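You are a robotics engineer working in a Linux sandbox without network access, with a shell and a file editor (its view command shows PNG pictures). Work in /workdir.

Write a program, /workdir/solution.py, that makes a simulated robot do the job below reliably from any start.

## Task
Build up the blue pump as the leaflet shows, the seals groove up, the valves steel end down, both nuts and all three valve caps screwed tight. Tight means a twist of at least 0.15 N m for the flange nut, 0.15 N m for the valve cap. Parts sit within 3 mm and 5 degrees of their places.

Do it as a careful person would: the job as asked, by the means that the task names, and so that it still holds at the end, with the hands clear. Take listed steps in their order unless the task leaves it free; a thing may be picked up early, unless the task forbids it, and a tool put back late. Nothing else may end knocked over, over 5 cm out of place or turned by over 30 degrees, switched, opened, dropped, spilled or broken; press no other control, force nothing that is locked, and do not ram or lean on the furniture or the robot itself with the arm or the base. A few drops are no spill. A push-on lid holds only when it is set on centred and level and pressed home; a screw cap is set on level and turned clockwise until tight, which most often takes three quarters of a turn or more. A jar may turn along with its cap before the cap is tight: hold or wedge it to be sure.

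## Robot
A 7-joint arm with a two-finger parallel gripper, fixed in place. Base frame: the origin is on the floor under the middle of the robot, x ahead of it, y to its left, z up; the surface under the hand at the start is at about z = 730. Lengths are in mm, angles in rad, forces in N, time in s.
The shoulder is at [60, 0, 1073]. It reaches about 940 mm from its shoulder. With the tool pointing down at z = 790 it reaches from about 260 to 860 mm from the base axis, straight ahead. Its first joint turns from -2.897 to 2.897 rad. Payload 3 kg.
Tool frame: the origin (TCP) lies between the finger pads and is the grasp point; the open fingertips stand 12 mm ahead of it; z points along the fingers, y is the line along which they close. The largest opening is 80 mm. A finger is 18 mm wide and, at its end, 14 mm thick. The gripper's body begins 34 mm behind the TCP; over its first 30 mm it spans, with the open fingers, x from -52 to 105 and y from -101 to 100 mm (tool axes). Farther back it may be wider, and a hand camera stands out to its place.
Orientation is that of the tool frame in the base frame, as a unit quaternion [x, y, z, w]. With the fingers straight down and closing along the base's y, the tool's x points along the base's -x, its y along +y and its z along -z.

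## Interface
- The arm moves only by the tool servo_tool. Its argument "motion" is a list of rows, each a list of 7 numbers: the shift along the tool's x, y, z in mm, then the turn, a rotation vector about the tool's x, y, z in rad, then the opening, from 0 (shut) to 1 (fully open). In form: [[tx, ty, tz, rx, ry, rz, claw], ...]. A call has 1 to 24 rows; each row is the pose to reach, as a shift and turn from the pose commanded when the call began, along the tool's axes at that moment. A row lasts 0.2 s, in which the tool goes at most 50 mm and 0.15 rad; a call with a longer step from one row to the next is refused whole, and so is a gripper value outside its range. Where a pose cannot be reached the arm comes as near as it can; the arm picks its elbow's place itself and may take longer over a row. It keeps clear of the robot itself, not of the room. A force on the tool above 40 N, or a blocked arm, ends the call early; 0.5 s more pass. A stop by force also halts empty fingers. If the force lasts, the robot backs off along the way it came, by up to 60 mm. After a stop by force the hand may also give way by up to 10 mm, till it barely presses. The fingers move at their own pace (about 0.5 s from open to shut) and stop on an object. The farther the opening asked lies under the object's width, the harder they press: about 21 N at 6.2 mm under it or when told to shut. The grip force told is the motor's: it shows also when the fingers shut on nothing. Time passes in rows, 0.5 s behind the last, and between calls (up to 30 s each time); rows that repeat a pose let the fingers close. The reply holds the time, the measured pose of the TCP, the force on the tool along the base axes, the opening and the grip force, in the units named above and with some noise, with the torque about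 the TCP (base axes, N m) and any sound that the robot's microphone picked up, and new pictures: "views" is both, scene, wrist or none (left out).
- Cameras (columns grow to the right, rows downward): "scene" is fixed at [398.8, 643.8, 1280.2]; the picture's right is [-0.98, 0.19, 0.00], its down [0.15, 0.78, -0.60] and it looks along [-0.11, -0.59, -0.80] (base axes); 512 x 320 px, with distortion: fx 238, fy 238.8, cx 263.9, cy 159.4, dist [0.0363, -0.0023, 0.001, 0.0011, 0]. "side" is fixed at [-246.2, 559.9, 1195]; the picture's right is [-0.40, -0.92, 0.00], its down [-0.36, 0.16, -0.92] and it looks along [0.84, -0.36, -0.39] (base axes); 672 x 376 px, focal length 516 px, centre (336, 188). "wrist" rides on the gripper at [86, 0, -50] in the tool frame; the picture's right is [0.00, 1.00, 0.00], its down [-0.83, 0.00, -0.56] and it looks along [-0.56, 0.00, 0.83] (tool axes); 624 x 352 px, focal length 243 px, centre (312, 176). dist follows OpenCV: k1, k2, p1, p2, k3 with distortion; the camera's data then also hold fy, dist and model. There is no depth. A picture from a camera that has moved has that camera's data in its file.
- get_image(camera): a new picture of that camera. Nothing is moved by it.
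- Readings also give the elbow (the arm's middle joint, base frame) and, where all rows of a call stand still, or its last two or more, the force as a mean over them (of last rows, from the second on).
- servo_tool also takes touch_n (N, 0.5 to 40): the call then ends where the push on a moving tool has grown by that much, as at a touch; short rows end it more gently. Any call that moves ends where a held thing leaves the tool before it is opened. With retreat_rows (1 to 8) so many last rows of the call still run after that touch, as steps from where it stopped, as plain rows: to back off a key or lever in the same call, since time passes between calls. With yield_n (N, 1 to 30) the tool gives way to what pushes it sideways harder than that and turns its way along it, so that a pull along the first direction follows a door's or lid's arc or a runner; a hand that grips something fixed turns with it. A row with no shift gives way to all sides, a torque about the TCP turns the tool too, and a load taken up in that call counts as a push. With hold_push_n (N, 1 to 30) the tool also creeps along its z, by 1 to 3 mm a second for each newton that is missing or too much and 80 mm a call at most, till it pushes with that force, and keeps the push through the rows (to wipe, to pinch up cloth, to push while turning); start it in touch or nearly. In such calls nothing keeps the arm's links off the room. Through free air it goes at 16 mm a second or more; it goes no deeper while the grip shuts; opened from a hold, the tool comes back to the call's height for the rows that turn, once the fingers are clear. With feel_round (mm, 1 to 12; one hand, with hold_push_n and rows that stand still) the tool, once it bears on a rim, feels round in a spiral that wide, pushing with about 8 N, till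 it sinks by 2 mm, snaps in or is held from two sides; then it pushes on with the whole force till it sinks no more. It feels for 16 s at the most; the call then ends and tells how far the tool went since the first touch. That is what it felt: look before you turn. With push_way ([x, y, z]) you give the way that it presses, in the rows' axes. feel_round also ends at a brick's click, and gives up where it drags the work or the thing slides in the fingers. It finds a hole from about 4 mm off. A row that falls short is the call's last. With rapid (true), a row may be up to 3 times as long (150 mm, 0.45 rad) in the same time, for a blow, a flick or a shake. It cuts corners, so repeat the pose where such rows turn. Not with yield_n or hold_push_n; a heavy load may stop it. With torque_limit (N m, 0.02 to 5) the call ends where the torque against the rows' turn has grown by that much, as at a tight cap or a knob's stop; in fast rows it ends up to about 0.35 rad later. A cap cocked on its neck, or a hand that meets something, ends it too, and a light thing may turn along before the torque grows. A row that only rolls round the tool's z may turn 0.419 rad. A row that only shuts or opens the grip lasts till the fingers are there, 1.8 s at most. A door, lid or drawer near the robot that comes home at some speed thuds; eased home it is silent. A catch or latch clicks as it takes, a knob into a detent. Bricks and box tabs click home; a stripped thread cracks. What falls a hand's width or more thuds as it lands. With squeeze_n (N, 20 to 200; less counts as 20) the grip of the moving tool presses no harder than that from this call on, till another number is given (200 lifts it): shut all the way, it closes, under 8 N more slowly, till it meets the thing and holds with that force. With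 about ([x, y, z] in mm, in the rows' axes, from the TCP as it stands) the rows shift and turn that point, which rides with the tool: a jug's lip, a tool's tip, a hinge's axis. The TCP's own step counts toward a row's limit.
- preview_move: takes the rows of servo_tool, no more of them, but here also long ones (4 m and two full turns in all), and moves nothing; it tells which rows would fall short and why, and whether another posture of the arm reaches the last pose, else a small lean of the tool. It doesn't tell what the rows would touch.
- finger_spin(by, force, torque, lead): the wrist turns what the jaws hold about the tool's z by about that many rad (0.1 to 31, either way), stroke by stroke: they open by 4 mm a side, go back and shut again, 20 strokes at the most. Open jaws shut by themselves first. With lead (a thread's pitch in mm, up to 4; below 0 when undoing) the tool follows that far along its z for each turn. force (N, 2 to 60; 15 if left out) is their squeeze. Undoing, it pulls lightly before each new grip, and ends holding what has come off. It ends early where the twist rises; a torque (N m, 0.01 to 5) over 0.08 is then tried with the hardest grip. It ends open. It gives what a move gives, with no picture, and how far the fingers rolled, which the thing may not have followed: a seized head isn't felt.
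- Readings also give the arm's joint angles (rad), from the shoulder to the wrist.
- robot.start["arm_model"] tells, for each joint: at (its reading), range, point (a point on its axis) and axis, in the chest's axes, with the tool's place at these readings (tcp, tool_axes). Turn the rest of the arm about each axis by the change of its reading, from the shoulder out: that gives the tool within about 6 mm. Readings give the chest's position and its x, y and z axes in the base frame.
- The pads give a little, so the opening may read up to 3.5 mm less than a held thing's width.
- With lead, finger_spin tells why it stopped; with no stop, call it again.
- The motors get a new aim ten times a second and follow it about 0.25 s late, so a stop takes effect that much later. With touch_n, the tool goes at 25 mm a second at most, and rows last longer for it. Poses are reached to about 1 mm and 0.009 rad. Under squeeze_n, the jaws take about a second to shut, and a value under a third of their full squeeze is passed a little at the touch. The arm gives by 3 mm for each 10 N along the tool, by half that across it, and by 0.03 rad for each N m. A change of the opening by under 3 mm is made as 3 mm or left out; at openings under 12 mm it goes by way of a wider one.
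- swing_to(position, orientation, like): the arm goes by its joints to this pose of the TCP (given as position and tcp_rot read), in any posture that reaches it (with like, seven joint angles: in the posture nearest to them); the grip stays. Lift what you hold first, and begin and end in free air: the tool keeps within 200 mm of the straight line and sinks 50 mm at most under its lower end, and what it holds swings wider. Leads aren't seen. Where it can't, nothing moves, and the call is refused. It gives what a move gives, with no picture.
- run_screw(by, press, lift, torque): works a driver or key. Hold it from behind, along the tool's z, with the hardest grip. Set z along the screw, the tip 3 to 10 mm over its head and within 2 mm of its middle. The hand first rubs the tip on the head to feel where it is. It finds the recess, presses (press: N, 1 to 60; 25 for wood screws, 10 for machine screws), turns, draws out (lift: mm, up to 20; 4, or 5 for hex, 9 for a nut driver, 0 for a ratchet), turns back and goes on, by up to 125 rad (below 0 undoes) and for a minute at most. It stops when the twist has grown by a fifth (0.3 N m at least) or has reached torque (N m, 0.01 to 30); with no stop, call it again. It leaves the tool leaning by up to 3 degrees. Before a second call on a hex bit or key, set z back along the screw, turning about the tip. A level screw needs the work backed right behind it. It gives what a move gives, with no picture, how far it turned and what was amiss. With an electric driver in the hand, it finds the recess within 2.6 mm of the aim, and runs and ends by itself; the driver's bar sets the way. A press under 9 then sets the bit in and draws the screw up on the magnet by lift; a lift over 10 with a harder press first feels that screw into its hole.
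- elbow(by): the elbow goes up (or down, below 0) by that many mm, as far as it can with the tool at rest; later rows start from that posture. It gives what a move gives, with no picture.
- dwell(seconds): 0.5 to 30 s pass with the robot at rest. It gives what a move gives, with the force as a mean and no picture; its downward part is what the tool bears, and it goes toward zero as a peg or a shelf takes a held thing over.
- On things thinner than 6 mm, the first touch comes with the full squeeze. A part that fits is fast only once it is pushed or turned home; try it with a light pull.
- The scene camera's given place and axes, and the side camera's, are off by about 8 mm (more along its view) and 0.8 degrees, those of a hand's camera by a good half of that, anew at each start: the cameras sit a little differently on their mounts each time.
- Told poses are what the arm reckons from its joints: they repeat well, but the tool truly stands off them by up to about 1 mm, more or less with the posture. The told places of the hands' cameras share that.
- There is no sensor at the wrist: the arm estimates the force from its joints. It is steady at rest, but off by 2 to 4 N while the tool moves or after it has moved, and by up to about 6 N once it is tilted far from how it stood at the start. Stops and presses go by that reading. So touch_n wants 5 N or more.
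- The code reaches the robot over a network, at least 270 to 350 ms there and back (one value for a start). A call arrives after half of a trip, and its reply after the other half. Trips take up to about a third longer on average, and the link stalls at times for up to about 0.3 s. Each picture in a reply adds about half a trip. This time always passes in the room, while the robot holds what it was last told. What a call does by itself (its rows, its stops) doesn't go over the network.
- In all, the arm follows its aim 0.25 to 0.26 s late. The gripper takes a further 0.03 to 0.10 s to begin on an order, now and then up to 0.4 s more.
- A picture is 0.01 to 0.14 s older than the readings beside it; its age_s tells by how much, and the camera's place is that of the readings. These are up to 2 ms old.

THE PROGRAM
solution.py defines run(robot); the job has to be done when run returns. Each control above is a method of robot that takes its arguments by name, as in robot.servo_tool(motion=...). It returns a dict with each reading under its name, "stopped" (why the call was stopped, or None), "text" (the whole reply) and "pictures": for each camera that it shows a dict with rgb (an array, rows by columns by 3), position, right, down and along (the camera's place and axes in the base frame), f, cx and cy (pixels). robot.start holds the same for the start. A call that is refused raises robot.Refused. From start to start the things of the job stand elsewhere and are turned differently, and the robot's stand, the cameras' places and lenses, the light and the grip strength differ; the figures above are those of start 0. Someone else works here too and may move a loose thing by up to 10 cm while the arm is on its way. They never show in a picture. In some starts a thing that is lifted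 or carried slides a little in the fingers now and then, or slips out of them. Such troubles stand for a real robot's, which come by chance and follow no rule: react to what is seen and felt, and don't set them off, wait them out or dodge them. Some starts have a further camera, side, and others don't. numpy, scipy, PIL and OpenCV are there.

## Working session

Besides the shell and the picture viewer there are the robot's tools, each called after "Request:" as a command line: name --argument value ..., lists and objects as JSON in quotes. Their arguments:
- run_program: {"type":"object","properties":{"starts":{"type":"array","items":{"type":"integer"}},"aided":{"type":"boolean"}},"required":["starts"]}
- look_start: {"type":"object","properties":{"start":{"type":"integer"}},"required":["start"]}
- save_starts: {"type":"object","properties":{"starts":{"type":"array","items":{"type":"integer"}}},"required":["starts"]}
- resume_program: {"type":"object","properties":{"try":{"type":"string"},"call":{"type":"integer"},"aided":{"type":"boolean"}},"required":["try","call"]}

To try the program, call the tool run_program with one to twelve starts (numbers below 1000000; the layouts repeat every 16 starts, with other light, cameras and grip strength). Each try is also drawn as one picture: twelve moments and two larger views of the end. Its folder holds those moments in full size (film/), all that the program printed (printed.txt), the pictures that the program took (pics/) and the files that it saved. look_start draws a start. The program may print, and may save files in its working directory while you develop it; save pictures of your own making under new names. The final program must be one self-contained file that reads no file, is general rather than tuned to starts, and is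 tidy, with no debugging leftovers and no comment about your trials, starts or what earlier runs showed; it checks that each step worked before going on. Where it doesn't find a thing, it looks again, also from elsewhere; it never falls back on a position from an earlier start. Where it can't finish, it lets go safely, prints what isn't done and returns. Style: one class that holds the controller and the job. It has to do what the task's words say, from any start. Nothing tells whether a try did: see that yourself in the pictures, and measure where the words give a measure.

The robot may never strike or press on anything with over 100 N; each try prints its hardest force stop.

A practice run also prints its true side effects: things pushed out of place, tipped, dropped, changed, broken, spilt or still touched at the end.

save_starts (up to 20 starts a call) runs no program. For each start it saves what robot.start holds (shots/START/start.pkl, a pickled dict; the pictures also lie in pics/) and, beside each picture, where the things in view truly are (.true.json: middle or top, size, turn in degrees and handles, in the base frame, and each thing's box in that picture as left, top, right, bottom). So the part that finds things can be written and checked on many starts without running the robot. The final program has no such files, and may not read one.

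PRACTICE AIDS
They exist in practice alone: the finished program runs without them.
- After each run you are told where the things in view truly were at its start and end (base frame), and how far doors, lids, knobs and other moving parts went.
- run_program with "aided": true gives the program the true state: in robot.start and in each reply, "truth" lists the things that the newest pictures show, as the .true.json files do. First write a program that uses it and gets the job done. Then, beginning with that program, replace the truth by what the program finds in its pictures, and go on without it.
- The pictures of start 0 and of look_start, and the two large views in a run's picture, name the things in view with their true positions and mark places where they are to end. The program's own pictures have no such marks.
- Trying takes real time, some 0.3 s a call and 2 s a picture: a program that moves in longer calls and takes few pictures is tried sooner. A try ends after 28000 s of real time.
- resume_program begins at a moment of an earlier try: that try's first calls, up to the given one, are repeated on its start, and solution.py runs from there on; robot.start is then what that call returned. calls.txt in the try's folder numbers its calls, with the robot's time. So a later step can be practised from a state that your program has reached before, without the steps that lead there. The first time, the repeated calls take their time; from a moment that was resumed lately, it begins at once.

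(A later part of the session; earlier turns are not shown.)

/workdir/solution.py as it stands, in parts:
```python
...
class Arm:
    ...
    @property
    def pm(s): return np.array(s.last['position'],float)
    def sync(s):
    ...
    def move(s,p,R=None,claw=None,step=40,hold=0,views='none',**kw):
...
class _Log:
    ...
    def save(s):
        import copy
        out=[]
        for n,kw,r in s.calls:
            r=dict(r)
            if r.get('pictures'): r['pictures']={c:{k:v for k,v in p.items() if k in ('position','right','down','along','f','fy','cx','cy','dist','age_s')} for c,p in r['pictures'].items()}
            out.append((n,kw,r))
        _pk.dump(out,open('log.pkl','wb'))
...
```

```bash
cd /workdir && cat > src/a_head.py <<'E'
"""Builds up the blue triplex pump: dowels, retainers, seals, head, nuts, valves and caps."""
import math
from types import SimpleNamespace

import cv2
import numpy as np
from scipy import ndimage
from scipy.spatial.transform import Rotation

# Lengths in mm, angles in rad. Heights are in the base frame.
BENCH = 730.0
PLATE = BENCH + 64               # the pump's face, which carries the plungers and the studs
PLUNGER_TOP = PLATE + 28
STUD_TOP = PLATE + 63
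HEAD_HEIGHT = 49.0
HEAD_TOP = PLATE + HEAD_HEIGHT
PLUNGERS = (-50.0, 0.0, 50.0)    # places along the pump, from its middle
STUDS = (-92.0, 92.0)
FINGERTIP = 12.0                 # how far the fingertips stand ahead of the TCP
SHOULDER = np.array([60.0, 0.0, 1073.0])
UP = np.array([0.0, 0.0, 1.0])
LEVEL = np.zeros(3)


def turn(vector):
    return Rotation.from_rotvec(vector).as_matrix()


def heading(angle):
    return np.array([math.cos(angle), math.sin(angle), 0.0])


def bearing(position):
    """The direction in which the arm points to reach a place."""
    return math.atan2(position[1] - SHOULDER[1], position[0] - SHOULDER[0])


def wrap(angle):
    return (angle + math.pi) % (2 * math.pi) - math.pi


def at_height(position, z):
    return np.array([position[0], position[1], z], float)


def ramp(value, low, high):
    return np.clip((value - low) / (high - low), 0, 1)


def tool_axes(yaw, lean=LEVEL):
    """Fingers down and the hand camera looking toward `yaw`, then tipped by the rotation vector `lean`."""
    return turn(lean) @ turn(yaw * UP) @ np.diag([-1.0, 1.0, -1.0])


def segment(a, b, count):
    """Points and tangents along a straight edge."""
    a, b = np.array(a, float), np.array(b, float)
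    along = (np.arange(count)[:, None] + 0.5) / count
    return np.hstack([a + (b - a) * along, np.tile((b - a) / np.linalg.norm(b - a), (count, 1))])


def arc(centre, radius, count, middle=0.0, sweep=2 * math.pi):
    """Points and tangents along a level arc."""
    a = middle + sweep * ((np.arange(count) + 0.5) / count - 0.5)
    x, y, zero = np.cos(a), np.sin(a), np.zeros(count)
    return np.hstack([np.array(centre) + radius * np.stack([x, y, zero], 1), np.stack([-y, x, zero], 1)])


def flanks(centre, radius, low, high, count, eye):
    """The two outline edges of an upright cylinder, as seen from `eye`."""
    toward = eye[:2] - centre
    facing = math.atan2(toward[1], toward[0])
    aside = math.acos(min(1.0, radius / np.linalg.norm(toward)))
    feet = [centre + radius * heading(facing + side)[:2] for side in (-aside, aside)]
    return np.vstack([segment((*foot, low), (*foot, high), count) for foot in feet])


def slab(half_x, half_y, low, high, eye, spacing=5.0):
    """The outline of a flat box: its lower edges on the sides that face `eye`, else its upper ones."""
    corners = [(half_x, -half_y), (half_x, half_y), (-half_x, half_y), (-half_x, -half_y)]
    facing = [eye[0] > half_x, eye[1] > half_y, eye[0] < -half_x, eye[1] < -half_y]
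    edges = []
    for a, b, near in zip(corners, corners[1:] + corners[:1], facing):
        z = low if near else high
        edges.append(segment((*a, z), (*b, z), int(math.dist(a, b) / spacing)))
    return np.vstack(edges)


def unhidden(edges, eye, half_x, half_y, z):
    """Drops the edge points that a level rectangle at height z hides from `eye`."""
    share = (z - edges[:, 2]) / (eye[2] - edges[:, 2])
    crossing = edges[:, :2] + share[:, None] * (eye[:2] - edges[:, :2])
    return edges[(share <= 0) | (abs(crossing[:, 0]) > half_x) | (abs(crossing[:, 1]) > half_y)]


def pump_edges(eye):
    """Edges of the bare pump; x across it, y along it, z above the bench."""
    base = unhidden(unhidden(slab(52, 112, 0.1, 4.8, eye), eye, 27, 109, 56), eye, 39, 88, 35)
    plungers = [arc((0, y, 88.7), 9, 24) for y in PLUNGERS]
    studs = [flanks(np.array([0, y]), 4.8, 69, 119, 10, eye) for y in STUDS]
    return np.vstack([base, slab(24.15, 106.1, 49.7, 62, eye), *plungers, *studs])


class Unfinished(Exception):
    """A step of the job could not be done."""


E
cat > src/b_arm.py <<'E'
class PumpBuilder:
    """Moves the arm, reads the pictures and does the job."""

    def __init__(self, robot):
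        self.robot = robot
        self.note(robot.start)
        self.opening = self.width
        self.mount = np.zeros(7)     # the hand camera's error: shift, turn, focal length
        self.pump = None             # middle of the pump's foot
        self.back = None             # direction from the bench's front to its back

    # ------------------------------------------------------------------ arm

    def note(self, reply):
        """Keeps the readings of a reply. Yaw is unwrapped to the range that the last joint allows."""
        self.stopped = reply.get('stopped')
        self.position = np.array(reply['position'], float)
        self.axes = Rotation.from_quat(reply['tcp_rot']).as_matrix()
        self.width = reply['gripper_width']
        self.squeeze = reply['grasp_force']
        self.force = np.array(reply['wrist_force'], float)
        pointing = self.axes[:, 2]
        tip = np.cross(-UP, pointing)
        self.lean = tip / max(np.linalg.norm(tip), 1e-9) * math.acos(np.clip(-pointing[2], -1, 1))
        looking = -(turn(-self.lean) @ self.axes)[:, 0]
        self.yaw = self.unwrap(math.atan2(looking[1], looking[0]), self.position)
        return reply

    @staticmethod
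    def unwrap(yaw, position):
        middle = bearing(position) + 0.79
        return middle + wrap(yaw - middle)

    def rows(self, poses, origin):
        """Poses in the base frame as rows of a call that begins at the pose `origin`."""
        position, axes = origin
        return [[*map(float, axes.T @ (p - position)), *map(float, Rotation.from_matrix(axes.T @ r).as_rotvec()),
                 float(np.clip(self.opening / 80, 0, 1))] for p, r in poses]

    def follow(self, poses, **options):
        """Runs through the poses. Tells whether it got to the last one without a stop."""
        origin = self.position, self.axes
        for first in range(0, len(poses), 20):
            chunk = poses[first:first + 20]
            self.note(self.robot.servo_tool(motion=self.rows(chunk, origin), views='none', **options))
            if self.stopped:
                return False
            origin = chunk[-1]
        return True

    @staticmethod
    def line(start, end, step):
        """Poses between two stations, each given as position, yaw and lean."""
        (p0, yaw0, lean0), (p1, yaw1, lean1) = start, end
        swing = abs(yaw1 - yaw0) + np.linalg.norm(lean1 - lean0)
        count = max(1, math.ceil(np.linalg.norm(p1 - p0) / step), math.ceil(swing / 0.135))
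        return [(p0 + (p1 - p0) * t, tool_axes(yaw0 + (yaw1 - yaw0) * t, lean0 + (lean1 - lean0) * t))
                for t in np.arange(1, count + 1) / count]

    def go(self, position, yaw, lean=LEVEL, step=45.0, **options):
        """A straight move."""
        end = np.array(position, float), self.unwrap(yaw, position), lean
        return self.follow(self.line((self.position, self.yaw, self.lean), end, step), **options)

    def shift(self, by, step, **options):
        """A straight move from the commanded pose, which keeps what the last corrections have gained."""
        count = max(1, math.ceil(np.linalg.norm(by) / step))
        return self.follow([(self.position + by * k / count, self.axes) for k in range(1, count + 1)], **options)

    def settle(self, position, yaw, lean=LEVEL, tolerance=0.45):
        """Works off the small error that a move leaves."""
        axes = tool_axes(yaw, lean)
        for _ in range(5):
            off = position - self.position
            twist = Rotation.from_matrix(axes @ self.axes.T).as_rotvec()
            if np.linalg.norm(off[:2]) < tolerance and abs(off[2]) < 0.8 and np.linalg.norm(twist) < 0.009:
                return
            gain = min(0.7, 30 / np.linalg.norm(off), 0.1 / max(np.linalg.norm(twist), 1e-9))
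            self.follow([(self.position + gain * off, turn(gain * twist) @ self.axes)])

    def stay(self, rows, **options):
        return self.follow([(self.position, self.axes)] * rows, **options)

    def jaws(self, opening):
        self.opening = opening
        self.stay(3)

E
cat > src/c_cam.py <<'E'
    # -------------------------------------------------------------- cameras

    def snap(self):
        """A picture from the hand camera, taken at rest."""
        picture = self.robot.get_image(camera='wrist')['pictures']['wrist']
        left, _, right = np.linalg.svd(np.stack([picture[k] for k in ('right', 'down', 'along')], 1))
        view = SimpleNamespace(
            rgb=np.asarray(picture['rgb']), eye=np.array(picture['position'], float), axes=left @ right,
            f=picture['f'], centre=np.array([picture['cx'], picture['cy']]) - 0.5)
        view.clear = self.finger_mask(view)
        return view

    def camera(self, view, mount=None):
        """The camera's true place and its 3 x 4 projection matrix."""
        mount = self.mount if mount is None else mount
        eye = view.eye + view.axes @ mount[:3]
        f = view.f * (1 + mount[6])
        lens = np.array([[f, 0, view.centre[0]], [0, f, view.centre[1]], [0, 0, 1]])
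        matrix = lens @ (view.axes @ turn(mount[3:6])).T
        return eye, np.hstack([matrix, -matrix @ eye[:, None]])

    def project(self, view, points, mount=None):
        matrix = self.camera(view, mount)[1]
        image = points @ matrix[:, :3].T + matrix[:, 3]
        return image[..., :2] / np.maximum(image[..., 2:], 1.0)

    def finger_mask(self, view):
        """1 where the fingers do not cover the picture."""
        mask = np.ones(view.rgb.shape[:2], np.uint8)
        slack = 1.5 if self.mount.any() else 8.0
        for side in (-1, 1):
            corners = [(x, side * (self.width / 2 + y), z)
                       for x in (-10 - slack, 10 + slack)
                       for y, z in ((-slack, 12 + slack), (15 + slack, 12 + slack), (28 + slack, -18),
                                    (-slack, -40), (30 + slack, -40))]
            pixels = self.project(view, self.position + np.array(corners) @ self.axes.T)
            cv2.fillConvexPoly(mask, cv2.convexHull(np.round(pixels).astype(np.int32)), 0)
        return mask

    def grid(self, centre, half_across, half_along, cell, back=None):
        """A level grid round `centre`: rows run toward the bench's back, columns to its left."""
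        back = heading(self.back if back is None else back)
        left = np.cross(UP, back)
        rows, columns = round(half_across / cell), round(half_along / cell)
        return SimpleNamespace(origin=at_height(centre, 0) - cell * (rows * back + columns * left), cell=cell,
                               down=cell * back, right=cell * left, shape=(2 * rows + 1, 2 * columns + 1))

    @staticmethod
    def place_of(grid, row, column):
        return grid.origin + row * grid.down + column * grid.right

    @staticmethod
    def cell_of(grid, points):
        offset = (points - grid.origin) / grid.cell ** 2
        return offset @ grid.down, offset @ grid.right

    def flatten(self, view, image, grid, z):
        """Lays an image of this view onto the grid at height z."""
        plane = np.vstack([np.stack([grid.right, grid.down, grid.origin + z * UP], 1), [0, 0, 1]])
        return cv2.warpPerspective(image, self.camera(view)[1] @ plane, grid.shape[::-1],
                                   flags=cv2.INTER_LINEAR | cv2.WARP_INVERSE_MAP)

    @staticmethod
    def nearest_edges(view, pixels, normals, reach):
        """How far along its normal each pixel has to go to lie on an edge, and whether there is one."""
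        if not hasattr(view, 'smooth'):
            view.smooth = cv2.GaussianBlur(view.rgb.astype(np.float32), (0, 0), 0.6)
        steps = np.arange(-reach - 1, reach + 1.01, 0.25)
        profile = 0
        for aside in (-1, 0, 1):
            spots = (pixels + aside * normals[:, ::-1] * [1, -1])[:, None] + normals[:, None] * steps[:, None]
            spots = spots.astype(np.float32)
            profile = profile + cv2.remap(view.smooth, spots[..., 0], spots[..., 1], cv2.INTER_CUBIC) / 3
        slope = np.linalg.norm(profile[:, 4:] - profile[:, :-4], axis=2)
        before, here, after, steps = slope[:, :-2], slope[:, 1:-1], slope[:, 2:], steps[3:-3]
        merit = np.where((here >= after) & (here > before), np.sqrt(here) * np.exp(-2 * (steps / reach) ** 2), 0)
        best = np.arange(len(pixels)), merit.argmax(1)
        fine = (before[best] - after[best]) / (2 * (before[best] - 2 * here[best] + after[best]) - 1e-9)
        found = (merit[best] > 0) & (here[best] > 1.5 + 0.04 * profile.mean((1, 2)))
        return steps[best[1]] + 0.25 * np.clip(fine, -1, 1), found

    def fit(self, views, edges, pose, slack, reaches, mount_slack=None):
        """Moves a model till its edges lie on those in the views.

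        `edges(eye)` gives the model's edges in its own frame. `pose` is x, y, z, tip about x and y, and yaw;
        `slack` tells how far each may be off (0 holds it). With `mount_slack` the camera is calibrated too.
        Returns the pose and the share of the edge points in sight that were matched.
        """
        start = np.concatenate([pose, self.mount])
        slack = np.concatenate([slack, np.zeros(7) if mount_slack is None else mount_slack])
        free = np.flatnonzero(slack)
        values, share = start.copy(), 0.0

        def axes_of(v):
            return turn([v[3], v[4], 0]) @ turn(v[5] * UP)

        def pixels_of(v, view, points):
            return self.project(view, v[:3] + points @ axes_of(v).T, v[6:])

        for reach in reaches:
            matches, in_sight = [], 0
            for view in views:
                model = edges((self.camera(view, values[6:])[0] - values[:3]) @ axes_of(values))
                pixels = pixels_of(values, view, model[:, :3])
                inside = np.all((pixels > 4) & (pixels < np.array(view.clear.shape[::-1]) - 5), 1)
                inside[inside] = view.clear[tuple(np.round(pixels[inside]).astype(int).T[::-1])] > 0
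                if not inside.any():
                    continue
                model, pixels = model[inside], pixels[inside]
                tangents = pixels_of(values, view, model[:, :3] + 0.1 * model[:, 3:]) - pixels
                normals = tangents[:, ::-1] * [1, -1] / np.linalg.norm(tangents, axis=1, keepdims=True)
                offsets, found = self.nearest_edges(view, pixels, normals, reach)
                matches.append((view, model[found, :3], (pixels + normals * offsets[:, None])[found], normals[found]))
                in_sight += len(model)

            def misfit(v):
                return np.concatenate([((pixels_of(v, view, points) - goal) * normal).sum(1)
                                       for view, points, goal, normal in matches])

            if sum(len(match[1]) for match in matches) < 8:
                return start[:6], 0.0
            error = misfit(values)
            slopes = np.stack([(misfit(values + 1e-3 * slack[k] * np.eye(13)[k]) - error) / 1e-3 for k in free], 1)
            drift = (values - start)[free] / slack[free]
            change = np.zeros(len(free))
            for _ in range(12):
                weight = 1 / (1 + ((error + slopes @ change) / (0.2 * reach)) ** 2) ** 2
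                change = np.linalg.solve(slopes.T @ (slopes * weight[:, None]) + np.eye(len(free)),
                                         -slopes.T @ (weight * error) - drift)
            values[free] += change * slack[free]
            share = np.sum(abs(error + slopes @ change) < 0.8) / in_sight
        self.mount = values[6:]
        return values[:6], share

    # ----------------------------------------------------------------- pump

    def pump_guesses(self):
        """Places in the scene camera's picture with something blue amid green, the likeliest first."""
        picture = self.robot.get_image(camera='scene')['pictures']['scene']
        cell = 4.0
        x, y = np.meshgrid(np.arange(-100, 950, cell), np.arange(-850, 850, cell), indexing='ij')
        points = np.stack([x, y, np.full_like(x, BENCH + 25)], -1).reshape(-1, 3) - picture['position']
        points = points @ np.stack([picture[k] for k in ('right', 'down', 'along')], 1)
        points[:, 2] = np.maximum(points[:, 2], 0.4 * np.linalg.norm(points[:, :2], axis=1))
        lens = np.array([[picture['f'], 0, picture['cx']], [0, picture.get('fy', picture['f']), picture['cy']],
                         [0, 0, 1]], float)
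        pixels = cv2.projectPoints(points, LEVEL, LEVEL, lens, np.array(picture.get('dist', [0.0] * 5), float))[0]
        flat = cv2.remap(np.asarray(picture['rgb']), pixels.reshape(*x.shape, 2).astype(np.float32), None,
                         cv2.INTER_LINEAR)
        red, green, blue = cv2.split(np.log(cv2.GaussianBlur(flat.astype(np.float32), (0, 0), 0.7) + 6))
        bluish = ramp(blue - red, 0.15, 0.45) * ramp(blue - green, 0.03, 0.18)
        greenish = ((green - red > 0.05) & (green - blue > 0.05)).astype(np.float32)
        merit = cv2.GaussianBlur(bluish, (0, 0), 45 / cell) * cv2.GaussianBlur(greenish, (0, 0), 70 / cell) ** 2
        merit[abs(np.hypot(x - SHOULDER[0], y) - 540) > 220] = 0
        guesses = []
        for _ in range(5):
            best = np.unravel_index(merit.argmax(), merit.shape)
            guesses.append(np.array([x[best], y[best], BENCH]))
            merit[np.hypot(x - x[best], y - y[best]) < 170] = -1
        return guesses

    def spot_pump(self, view, near):
        """The pose of the best match for a pale plate between two blue flanks."""
        grid = self.grid(near, 260, 260, 2.5, back=0.0)
        flat = self.flatten(view, view.rgb, grid, PLATE - 4).astype(np.float32)
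        red, green, blue = cv2.split(np.log(cv2.GaussianBlur(flat, (0, 0), 0.7) + 6))
        light, bluish = (red + green + blue) / 3, ramp(blue - red, 0, 0.4)
        greenish = ramp(green - (red + blue) / 2, 0, 0.2)
        x, y = np.meshgrid(*[np.arange(-130, 131, grid.cell)] * 2, indexing='ij')
        best = (-np.inf,)
        for yaw in np.radians(np.arange(-90, 90, 3)):
            across, along = abs(x * math.cos(yaw) + y * math.sin(yaw)), abs(y * math.cos(yaw) - x * math.sin(yaw))
            top, sides, ends = [(zone / zone.sum()).astype(np.float32) for zone in (
                (across < 23) & (along < 106), (abs(across - 31) < 5) & (along < 75),
                (across < 23) & (abs(along - 117) < 8))]
            merit = (cv2.filter2D(np.minimum(light, 5.0), -1, top - 0.7 * sides - 0.3 * ends)
                     + cv2.filter2D(bluish, -1, 1.5 * sides - top) - cv2.filter2D(greenish, -1, top + 0.5 * sides))
            cell = np.unravel_index(merit.argmax(), merit.shape)
            if merit[cell] > best[0]:
                best = merit[cell], np.array([*self.place_of(grid, *cell)[:2], BENCH, 0, 0, yaw])
        return best[1]

    def on_bench(self, across, along, z):
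        """A point given from the pump's middle: toward the bench's back, and to its left."""
        return at_height(self.pump + across * heading(self.back) + along * heading(self.back + math.pi / 2), z)

    def set_pump(self, pose):
        self.pump = pose[:3]
        self.back = wrap(pose[5] if heading(pose[5]) @ self.pump > 0 else pose[5] + math.pi)

    @staticmethod
    def pitched(yaw, angle):
        """The lean that tips the hand camera's view down by `angle`, toward the vertical."""
        return angle * heading(yaw + math.pi / 2)

    def look_from(self, position, yaw, pitch=0.0):
        self.go(position, yaw, self.pitched(yaw, pitch))
        return self.snap()

    def find_pump(self):
        """Finds the pump and, on its edges, calibrates the hand camera."""
        self.opening = 0.0
        for guess in self.pump_guesses():
            yaw = bearing(guess)
            self.mount = np.zeros(7)
            view = self.look_from(at_height(guess - 70 * heading(yaw), 1050), yaw, 0.3)
            pose, _ = self.fit([view], pump_edges, self.spot_pump(view, guess), [20, 20, 20, 0, 0, 0.1], (5, 3))
            pose, share = self.fit([view], pump_edges, pose, [9, 9, 9, 0.02, 0.02, 0.05], (3, 2))
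            DBG('guess', guess, pose, share)
            if share > 0.5:
                break
        else:
            raise Unfinished('the pump was not found')
        pose[2:5] = BENCH, 0, 0
        self.set_pump(pose)
        views = [view]
        for turned, across, z, pitch in ((0, -40, 960, 0.4), (-0.9, 0, 930, 0.1), (0.9, 0, 930, 0.1),
                                         (1.57, 0, 940, 0.4), (2.4, 0, 930, 0.1), (3.14, 10, 940, 0.3)):
            views.append(self.look_from(self.on_bench(across, 0, z), self.back + turned, pitch))
        mount_slack = [8, 8, 12, 0.015, 0.015, 0.015, 0.004]
        pose, share = self.fit(views, pump_edges, pose, [15, 15, 2, 0, 0, 0.05], (12, 9, 6, 4, 3), mount_slack)
        self.set_pump(pose)
        DBG('calib', pose, share, self.mount)
        if share < 0.5:
            raise Unfinished('the hand camera could not be calibrated on the pump')
        self.opening = 70.0
        for turned, along, z in ((3.14, 0, 885), (1.57, 50, 885), (1.57, 50, 848), (1.57, 0, 885), (0, 0, 885),
                                 (-1.57, 0, 885), (-1.57, -50, 848), (-1.57, -50, 885)):
            views.append(self.look_from(self.on_bench(0, along, z), self.back + turned))
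        pose, share = self.fit(views[1:], pump_edges, pose, [5, 5, 1, 0, 0, 0.02], (4, 3, 2, 2, 2), mount_slack)
        self.set_pump(pose)
        DBG('calib', pose, share, self.mount)
        return views

E
cat > src/z_tmp.py <<'E'
    def survey(self):
        self.opening = 0.0
        self.go(at_height(self.position, 930), self.yaw)
        views = []
        for across, turned, pitch, alongs in ((-130, 0, 0.3, (-150, 20, 190)), (-10, 0, 0.3, (190, 20, -150))):
            for along in alongs:
                views.append(self.look_from(self.on_bench(across, along, 930), self.back + turned, pitch))
        self.go(self.on_bench(0, -60, 930), self.back + math.pi / 2)
        for across, turned, pitch, alongs in ((-40, math.pi, 0.3, (-150, 20, 190)), (80, math.pi, 0.45, (190, 20, -150))):
            for along in alongs:
                views.append(self.look_from(self.on_bench(across, along, 930), self.back + turned, pitch))
                DBG(self.on_bench(across, along, 930) - self.position, self.stopped)
        return views


def run(robot):
    job = PumpBuilder(robot)
    job.find_pump()
    job.survey()
E
cat > src/dev.py <<'E'


# ---- development logging ----
import pickle as _pk, time as _tm
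np.set_printoptions(precision=3,suppress=True,linewidth=200)
_out=[]
def DBG(*x):
    s=' '.join(str(np.round(v,3)) if isinstance(v,(float,np.floating)) else str(v) for v in x)
    _out.append(s)
    if globals().get('_ECHO'): print(s)
class _Log:
    def __init__(s,robot):
        s._r=robot; s.start=robot.start; s.Refused=robot.Refused; s.calls=[('start',{},robot.start)]
    def __getattr__(s,name):
        f=getattr(s._r,name)
        def g(**kw):
            try: r=f(**kw)
            except s.Refused as e:
                s.calls.append((name,kw,{'refused':str(e)})); DBG('REFUSED',name,e); raise
            s.calls.append((name,kw,s._strip(r)))
            if r.get('stopped') and 'limit' in r['stopped']: DBG('  !!',len(s.calls)-1,r['position'],r['stopped'][:90])
            return r
        return g
    def _strip(s,r):
        r=dict(r)
        if r.get('pictures'): r['pictures']={c:{k:v for k,v in p.items() if k!='rgb'} for c,p in r['pictures'].items()}
        return r
    def save(s):
        s.calls[0]=('start',{},s._strip(s.start))
        _pk.dump(s.calls,open('log.pkl','wb')); open('out.txt','w').write('\n'.join(_out)+'\n')
_run=run
def run(robot):
    global _L
    _L=_Log(robot); _out.clear(); t=_tm.time()
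    try: _run(_L)
    finally: DBG('wall',_tm.time()-t,'cpu',_tm.process_time()); _L.save()
E
rm src/head.py; cat src/a_head.py src/b_arm.py src/c_cam.py src/z_tmp.py src/dev.py > solution.py; python3 -c "import solution"
```

```text
(no output)
```

Request:
run_program --starts '[9,14]' --aided true

```text
start 9: the program ran to its end; ended at 79 s after 57 calls; force stops 0; side effects: none; picture: runs/021_start9/film.png
truly, at the start (base frame, mm): alloy pump head middle [304.0, 409.0, 755.0], turned -175.0 degrees; hollow dowel middle [84.0, 612.0, 736.0], turned -134.0 degrees; hollow dowel middle [80.0, 512.0, 736.0], turned -94.0 degrees; seal retainer middle [161.0, 442.0, 735.0], turned 177.0 degrees; cup seal middle [128.0, 366.0, 734.0], turned 111.0 degrees; cage valve middle [521.0, 496.0, 742.0], turned 13.0 degrees; seal retainer middle [282.0, 477.0, 735.0], turned -177.0 degrees; cup seal middle [120.0, 543.0, 734.0], turned -1.0 degrees; cage valve middle [507.0, 441.0, 742.0], turned 64.0 degrees; seal retainer middle [358.0, 655.0, 735.0], turned -93.0 degrees; cup seal middle [224.0, 685.0, 734.0], turned -109.0 degrees; cage valve middle [415.0, 643.0, 742.0], turned -107.0 degrees; flange nut middle [464.0, 629.0, 737.0], turned 132.0 degrees; flange nut middle [304.0, 657.0, 737.0], turned 124.0 degrees; valve cap middle [582.0, 451.0, 739.0], turned -62.0 degrees; valve cap middle [426.0, 472.0, 739.0], turned 18.0 degrees
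truly, at the end (base frame, mm): alloy pump head middle [304.0, 409.0, 755.0], turned -175.0 degrees; hollow dowel middle [84.0, 612.0, 736.0], turned -134.0 degrees; hollow dowel middle [80.0, 512.0, 736.0], turned -94.0 degrees; seal retainer middle [161.0, 442.0, 735.0], turned 177.0 degrees; cup seal middle [128.0, 366.0, 734.0], turned 111.0 degrees; cage valve middle [521.0, 496.0, 742.0], turned 13.0 degrees; seal retainer middle [282.0, 477.0, 735.0], turned -177.0 degrees; cup seal middle [120.0, 543.0, 734.0], turned -1.0 degrees; cage valve middle [507.0, 441.0, 742.0], turned 64.0 degrees; seal retainer middle [358.0, 655.0, 735.0], turned -93.0 degrees; cup seal middle [224.0, 685.0, 734.0], turned -109.0 degrees; cage valve middle [415.0, 643.0, 742.0], turned -107.0 degrees; flange nut middle [464.0, 629.0, 737.0], turned 132.0 degrees; flange nut middle [304.0, 657.0, 737.0], turned 124.0 degrees; valve cap middle [582.0, 451.0, 739.0], turned -62.0 degrees; valve cap middle [426.0, 472.0, 739.0], turned 18.0 degrees

start 14: the program ran to its end; ended at 78 s after 57 calls; force stops 0; side effects: none; picture: runs/021_start14/film.png
truly, at the start (base frame, mm): alloy pump head middle [445.0, 205.0, 755.0], turned -45.0 degrees; hollow dowel middle [603.0, 374.0, 736.0], turned 62.0 degrees; hollow dowel middle [334.0, 477.0, 736.0], turned -135.0 degrees; seal retainer middle [361.0, 381.0, 735.0], turned -48.0 degrees; cup seal middle [248.0, 301.0, 734.0], turned 125.0 degrees; cage valve middle [638.0, 18.0, 742.0], turned -45.0 degrees; seal retainer middle [348.0, 216.0, 735.0], turned -31.0 degrees; cup seal middle [476.0, 459.0, 734.0], turned 159.0 degrees; cage valve middle [702.0, 145.0, 742.0], turned 29.0 degrees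; seal retainer middle [224.0, 388.0, 735.0], turned -3.0 degrees; cup seal middle [651.0, 345.0, 734.0], turned -39.0 degrees; cage valve middle [677.0, 217.0, 742.0], turned -44.0 degrees; flange nut middle [776.0, 186.0, 737.0], turned -93.0 degrees; flange nut middle [869.0, 238.0, 737.0], turned 32.0 degrees; valve cap middle [425.0, 118.0, 739.0], turned 58.0 degrees; valve cap middle [643.0, 189.0, 739.0], turned 108.0 degrees
truly, at the end (base frame, mm): alloy pump head middle [445.0, 205.0, 755.0], turned -45.0 degrees; hollow dowel middle [603.0, 374.0, 736.0], turned 62.0 degrees; hollow dowel middle [334.0, 477.0, 736.0], turned -135.0 degrees; seal retainer middle [361.0, 381.0, 735.0], turned -48.0 degrees; cup seal middle [248.0, 301.0, 734.0], turned 125.0 degrees; cage valve middle [638.0, 18.0, 742.0], turned -45.0 degrees; seal retainer middle [348.0, 216.0, 735.0], turned -31.0 degrees; cup seal middle [476.0, 459.0, 734.0], turned 159.0 degrees; cage valve middle [702.0, 145.0, 742.0], turned 29.0 degrees; seal retainer middle [224.0, 388.0, 735.0], turned -3.0 degrees; cup seal middle [651.0, 345.0, 734.0], turned -39.0 degrees; cage valve middle [677.0, 217.0, 742.0], turned -44.0 degrees; flange nut middle [776.0, 186.0, 737.0], turned -93.0 degrees; flange nut middle [869.0, 238.0, 737.0], turned 32.0 degrees; valve cap middle [425.0, 118.0, 739.0], turned 58.0 degrees; valve cap middle [643.0, 189.0, 739.0], turned 108.0 degrees
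```

```bash
cd /workdir && for d in $(ls -d runs/* | tail -2); do echo $d; cat $d/out.txt; done; ls $d/pics | head -12
```

```text
runs/021_start14
guess [592. 318. 730.] [545.795 299.337 722.237  -0.011  -0.006   0.789] 0.811
calib [542.084 299.866 729.719   0.      0.      0.785] 0.848 [-1.146 -0.485 -8.03   0.     0.007  0.007 -0.   ]
calib [541.974 299.942 729.549   0.      0.      0.786] 0.787 [-1.247 -0.896 -7.505 -0.002  0.008  0.006 -0.002]
[-0.106 -0.486 -0.2  ] None
[ 0.751 -0.213 -1.1  ] None
[-0.791 -0.039  0.2  ] None
[ 0.537 -0.062  0.7  ] None
[-0.32  -1.035 -0.7  ] None
[-0.677  0.891 -0.7  ] None
wall 77.68 cpu 1.331
runs/021_start9
guess [324. 602. 730.] [320.639 546.6   727.071  -0.005   0.004  -1.588] 0.852
calib [320.303 544.266 730.693   0.      0.     -1.575] 0.777 [ 1.108 -2.077 -3.287 -0.    -0.002 -0.013 -0.001]
calib [320.418 544.285 730.896   0.      0.     -1.575] 0.726 [ 0.66  -1.618 -3.51   0.001  0.    -0.012 -0.002]
[-0.067  0.097  0.   ] None
[-0.166 -0.022 -0.2  ] None
[-0.464  1.158  0.3  ] None
[-0.013  0.056  1.   ] None
[ 1.185 -1.024 -0.5  ] None
[-1.017  0.096 -0.6  ] None
wall 79.18 cpu 1.302
000_scene.json
000_scene.png
000_side.json
000_side.png
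000_wrist.json
000_wrist.png
001_scene.json
001_scene.png
003_wrist.json
003_wrist.png
006_wrist.json
006_wrist.png
```

```bash
cd /workdir && ls && wc -l src/* && cat src/a_head.py src/b_arm.py
```

```text
devlog.py
exp.py
fit0.py
geo.py
lib0.py
lib1.py
mont.py
o.sh
pics
runs
shots
solution.py
src
start0
t1.py
t2.py
t3.py
t4.py
v
  107 src/a_head.py
   87 src/b_arm.py
  234 src/c_cam.py
   36 src/dev.py
   19 src/z_tmp.py
  483 total
"""Builds up the blue triplex pump: dowels, retainers, seals, head, nuts, valves and caps."""
import math
from types import SimpleNamespace

import cv2
import numpy as np
from scipy import ndimage
from scipy.spatial.transform import Rotation

# Lengths in mm, angles in rad. Heights are in the base frame.
BENCH = 730.0
PLATE = BENCH + 64               # the pump's face, which carries the plungers and the studs
PLUNGER_TOP = PLATE + 28
STUD_TOP = PLATE + 63
HEAD_HEIGHT = 49.0
HEAD_TOP = PLATE + HEAD_HEIGHT
PLUNGERS = (-50.0, 0.0, 50.0)    # places along the pump, from its middle
STUDS = (-92.0, 92.0)
FINGERTIP = 12.0                 # how far the fingertips stand ahead of the TCP
SHOULDER = np.array([60.0, 0.0, 1073.0])
UP = np.array([0.0, 0.0, 1.0])
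LEVEL = np.zeros(3)


def turn(vector):
    return Rotation.from_rotvec(vector).as_matrix()


def heading(angle):
    return np.array([math.cos(angle), math.sin(angle), 0.0])


def bearing(position):
    """The direction in which the arm points to reach a place."""
    return math.atan2(position[1] - SHOULDER[1], position[0] - SHOULDER[0])


def wrap(angle):
    return (angle + math.pi) % (2 * math.pi) - math.pi


def at_height(position, z):
    return np.array([position[0], position[1], z], float)


def ramp(value, low, high):
    return np.clip((value - low) / (high - low), 0, 1)


def tool_axes(yaw, lean=LEVEL):
    """Fingers down and the hand camera looking toward `yaw`, then tipped by the rotation vector `lean`."""
    return turn(lean) @ turn(yaw * UP) @ np.diag([-1.0, 1.0, -1.0])


def segment(a, b, count):
    """Points and tangents along a straight edge."""
    a, b = np.array(a, float), np.array(b, float)
    along = (np.arange(count)[:, None] + 0.5) / count
    return np.hstack([a + (b - a) * along, np.tile((b - a) / np.linalg.norm(b - a), (count, 1))])


def arc(centre, radius, count, middle=0.0, sweep=2 * math.pi):
    """Points and tangents along a level arc."""
    a = middle + sweep * ((np.arange(count) + 0.5) / count - 0.5)
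    x, y, zero = np.cos(a), np.sin(a), np.zeros(count)
    return np.hstack([np.array(centre) + radius * np.stack([x, y, zero], 1), np.stack([-y, x, zero], 1)])


def flanks(centre, radius, low, high, count, eye):
    """The two outline edges of an upright cylinder, as seen from `eye`."""
    toward = eye[:2] - centre
    facing = math.atan2(toward[1], toward[0])
    aside = math.acos(min(1.0, radius / np.linalg.norm(toward)))
    feet = [centre + radius * heading(facing + side)[:2] for side in (-aside, aside)]
    return np.vstack([segment((*foot, low), (*foot, high), count) for foot in feet])


def slab(half_x, half_y, low, high, eye, spacing=5.0):
    """The outline of a flat box: its lower edges on the sides that face `eye`, else its upper ones."""
    corners = [(half_x, -half_y), (half_x, half_y), (-half_x, half_y), (-half_x, -half_y)]
    facing = [eye[0] > half_x, eye[1] > half_y, eye[0] < -half_x, eye[1] < -half_y]
    edges = []
    for a, b, near in zip(corners, corners[1:] + corners[:1], facing):
        z = low if near else high
        edges.append(segment((*a, z), (*b, z), int(math.dist(a, b) / spacing)))
    return np.vstack(edges)


def unhidden(edges, eye, half_x, half_y, z):
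    """Drops the edge points that a level rectangle at height z hides from `eye`."""
    share = (z - edges[:, 2]) / (eye[2] - edges[:, 2])
    crossing = edges[:, :2] + share[:, None] * (eye[:2] - edges[:, :2])
    return edges[(share <= 0) | (abs(crossing[:, 0]) > half_x) | (abs(crossing[:, 1]) > half_y)]


def pump_edges(eye):
    """Edges of the bare pump; x across it, y along it, z above the bench."""
    base = unhidden(unhidden(slab(52, 112, 0.1, 4.8, eye), eye, 27, 109, 56), eye, 39, 88, 35)
    plungers = [arc((0, y, 88.7), 9, 24) for y in PLUNGERS]
    studs = [flanks(np.array([0, y]), 4.8, 69, 119, 10, eye) for y in STUDS]
    return np.vstack([base, slab(24.15, 106.1, 49.7, 62, eye), *plungers, *studs])


class Unfinished(Exception):
    """A step of the job could not be done."""


class PumpBuilder:
    """Moves the arm, reads the pictures and does the job."""

    def __init__(self, robot):
        self.robot = robot
        self.note(robot.start)
        self.opening = self.width
        self.mount = np.zeros(7)     # the hand camera's error: shift, turn, focal length
        self.pump = None             # middle of the pump's foot
        self.back = None             # direction from the bench's front to its back

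    # ------------------------------------------------------------------ arm

    def note(self, reply):
        """Keeps the readings of a reply. Yaw is unwrapped to the range that the last joint allows."""
        self.stopped = reply.get('stopped')
        self.position = np.array(reply['position'], float)
        self.axes = Rotation.from_quat(reply['tcp_rot']).as_matrix()
        self.width = reply['gripper_width']
        self.squeeze = reply['grasp_force']
        self.force = np.array(reply['wrist_force'], float)
        pointing = self.axes[:, 2]
        tip = np.cross(-UP, pointing)
        self.lean = tip / max(np.linalg.norm(tip), 1e-9) * math.acos(np.clip(-pointing[2], -1, 1))
        looking = -(turn(-self.lean) @ self.axes)[:, 0]
        self.yaw = self.unwrap(math.atan2(looking[1], looking[0]), self.position)
        return reply

    @staticmethod
    def unwrap(yaw, position):
        middle = bearing(position) + 0.79
        return middle + wrap(yaw - middle)

    def rows(self, poses, origin):
        """Poses in the base frame as rows of a call that begins at the pose `origin`."""
        position, axes = origin
        return [[*map(float, axes.T @ (p - position)), *map(float, Rotation.from_matrix(axes.T @ r).as_rotvec()),
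                 float(np.clip(self.opening / 80, 0, 1))] for p, r in poses]

    def follow(self, poses, **options):
        """Runs through the poses. Tells whether it got to the last one without a stop."""
        origin = self.position, self.axes
        for first in range(0, len(poses), 20):
            chunk = poses[first:first + 20]
            self.note(self.robot.servo_tool(motion=self.rows(chunk, origin), views='none', **options))
            if self.stopped:
                return False
            origin = chunk[-1]
        return True

    @staticmethod
    def line(start, end, step):
        """Poses between two stations, each given as position, yaw and lean."""
        (p0, yaw0, lean0), (p1, yaw1, lean1) = start, end
        swing = abs(yaw1 - yaw0) + np.linalg.norm(lean1 - lean0)
        count = max(1, math.ceil(np.linalg.norm(p1 - p0) / step), math.ceil(swing / 0.135))
        return [(p0 + (p1 - p0) * t, tool_axes(yaw0 + (yaw1 - yaw0) * t, lean0 + (lean1 - lean0) * t))
                for t in np.arange(1, count + 1) / count]

    def go(self, position, yaw, lean=LEVEL, step=45.0, **options):
        """A straight move."""
        end = np.array(position, float), self.unwrap(yaw, position), lean
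        return self.follow(self.line((self.position, self.yaw, self.lean), end, step), **options)

    def shift(self, by, step, **options):
        """A straight move from the commanded pose, which keeps what the last corrections have gained."""
        count = max(1, math.ceil(np.linalg.norm(by) / step))
        return self.follow([(self.position + by * k / count, self.axes) for k in range(1, count + 1)], **options)

    def settle(self, position, yaw, lean=LEVEL, tolerance=0.45):
        """Works off the small error that a move leaves."""
        axes = tool_axes(yaw, lean)
        for _ in range(5):
            off = position - self.position
            twist = Rotation.from_matrix(axes @ self.axes.T).as_rotvec()
            if np.linalg.norm(off[:2]) < tolerance and abs(off[2]) < 0.8 and np.linalg.norm(twist) < 0.009:
                return
            gain = min(0.7, 30 / np.linalg.norm(off), 0.1 / max(np.linalg.norm(twist), 1e-9))
            self.follow([(self.position + gain * off, turn(gain * twist) @ self.axes)])

    def stay(self, rows, **options):
        return self.follow([(self.position, self.axes)] * rows, **options)

    def jaws(self, opening):
        self.opening = opening
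        self.stay(3)
```

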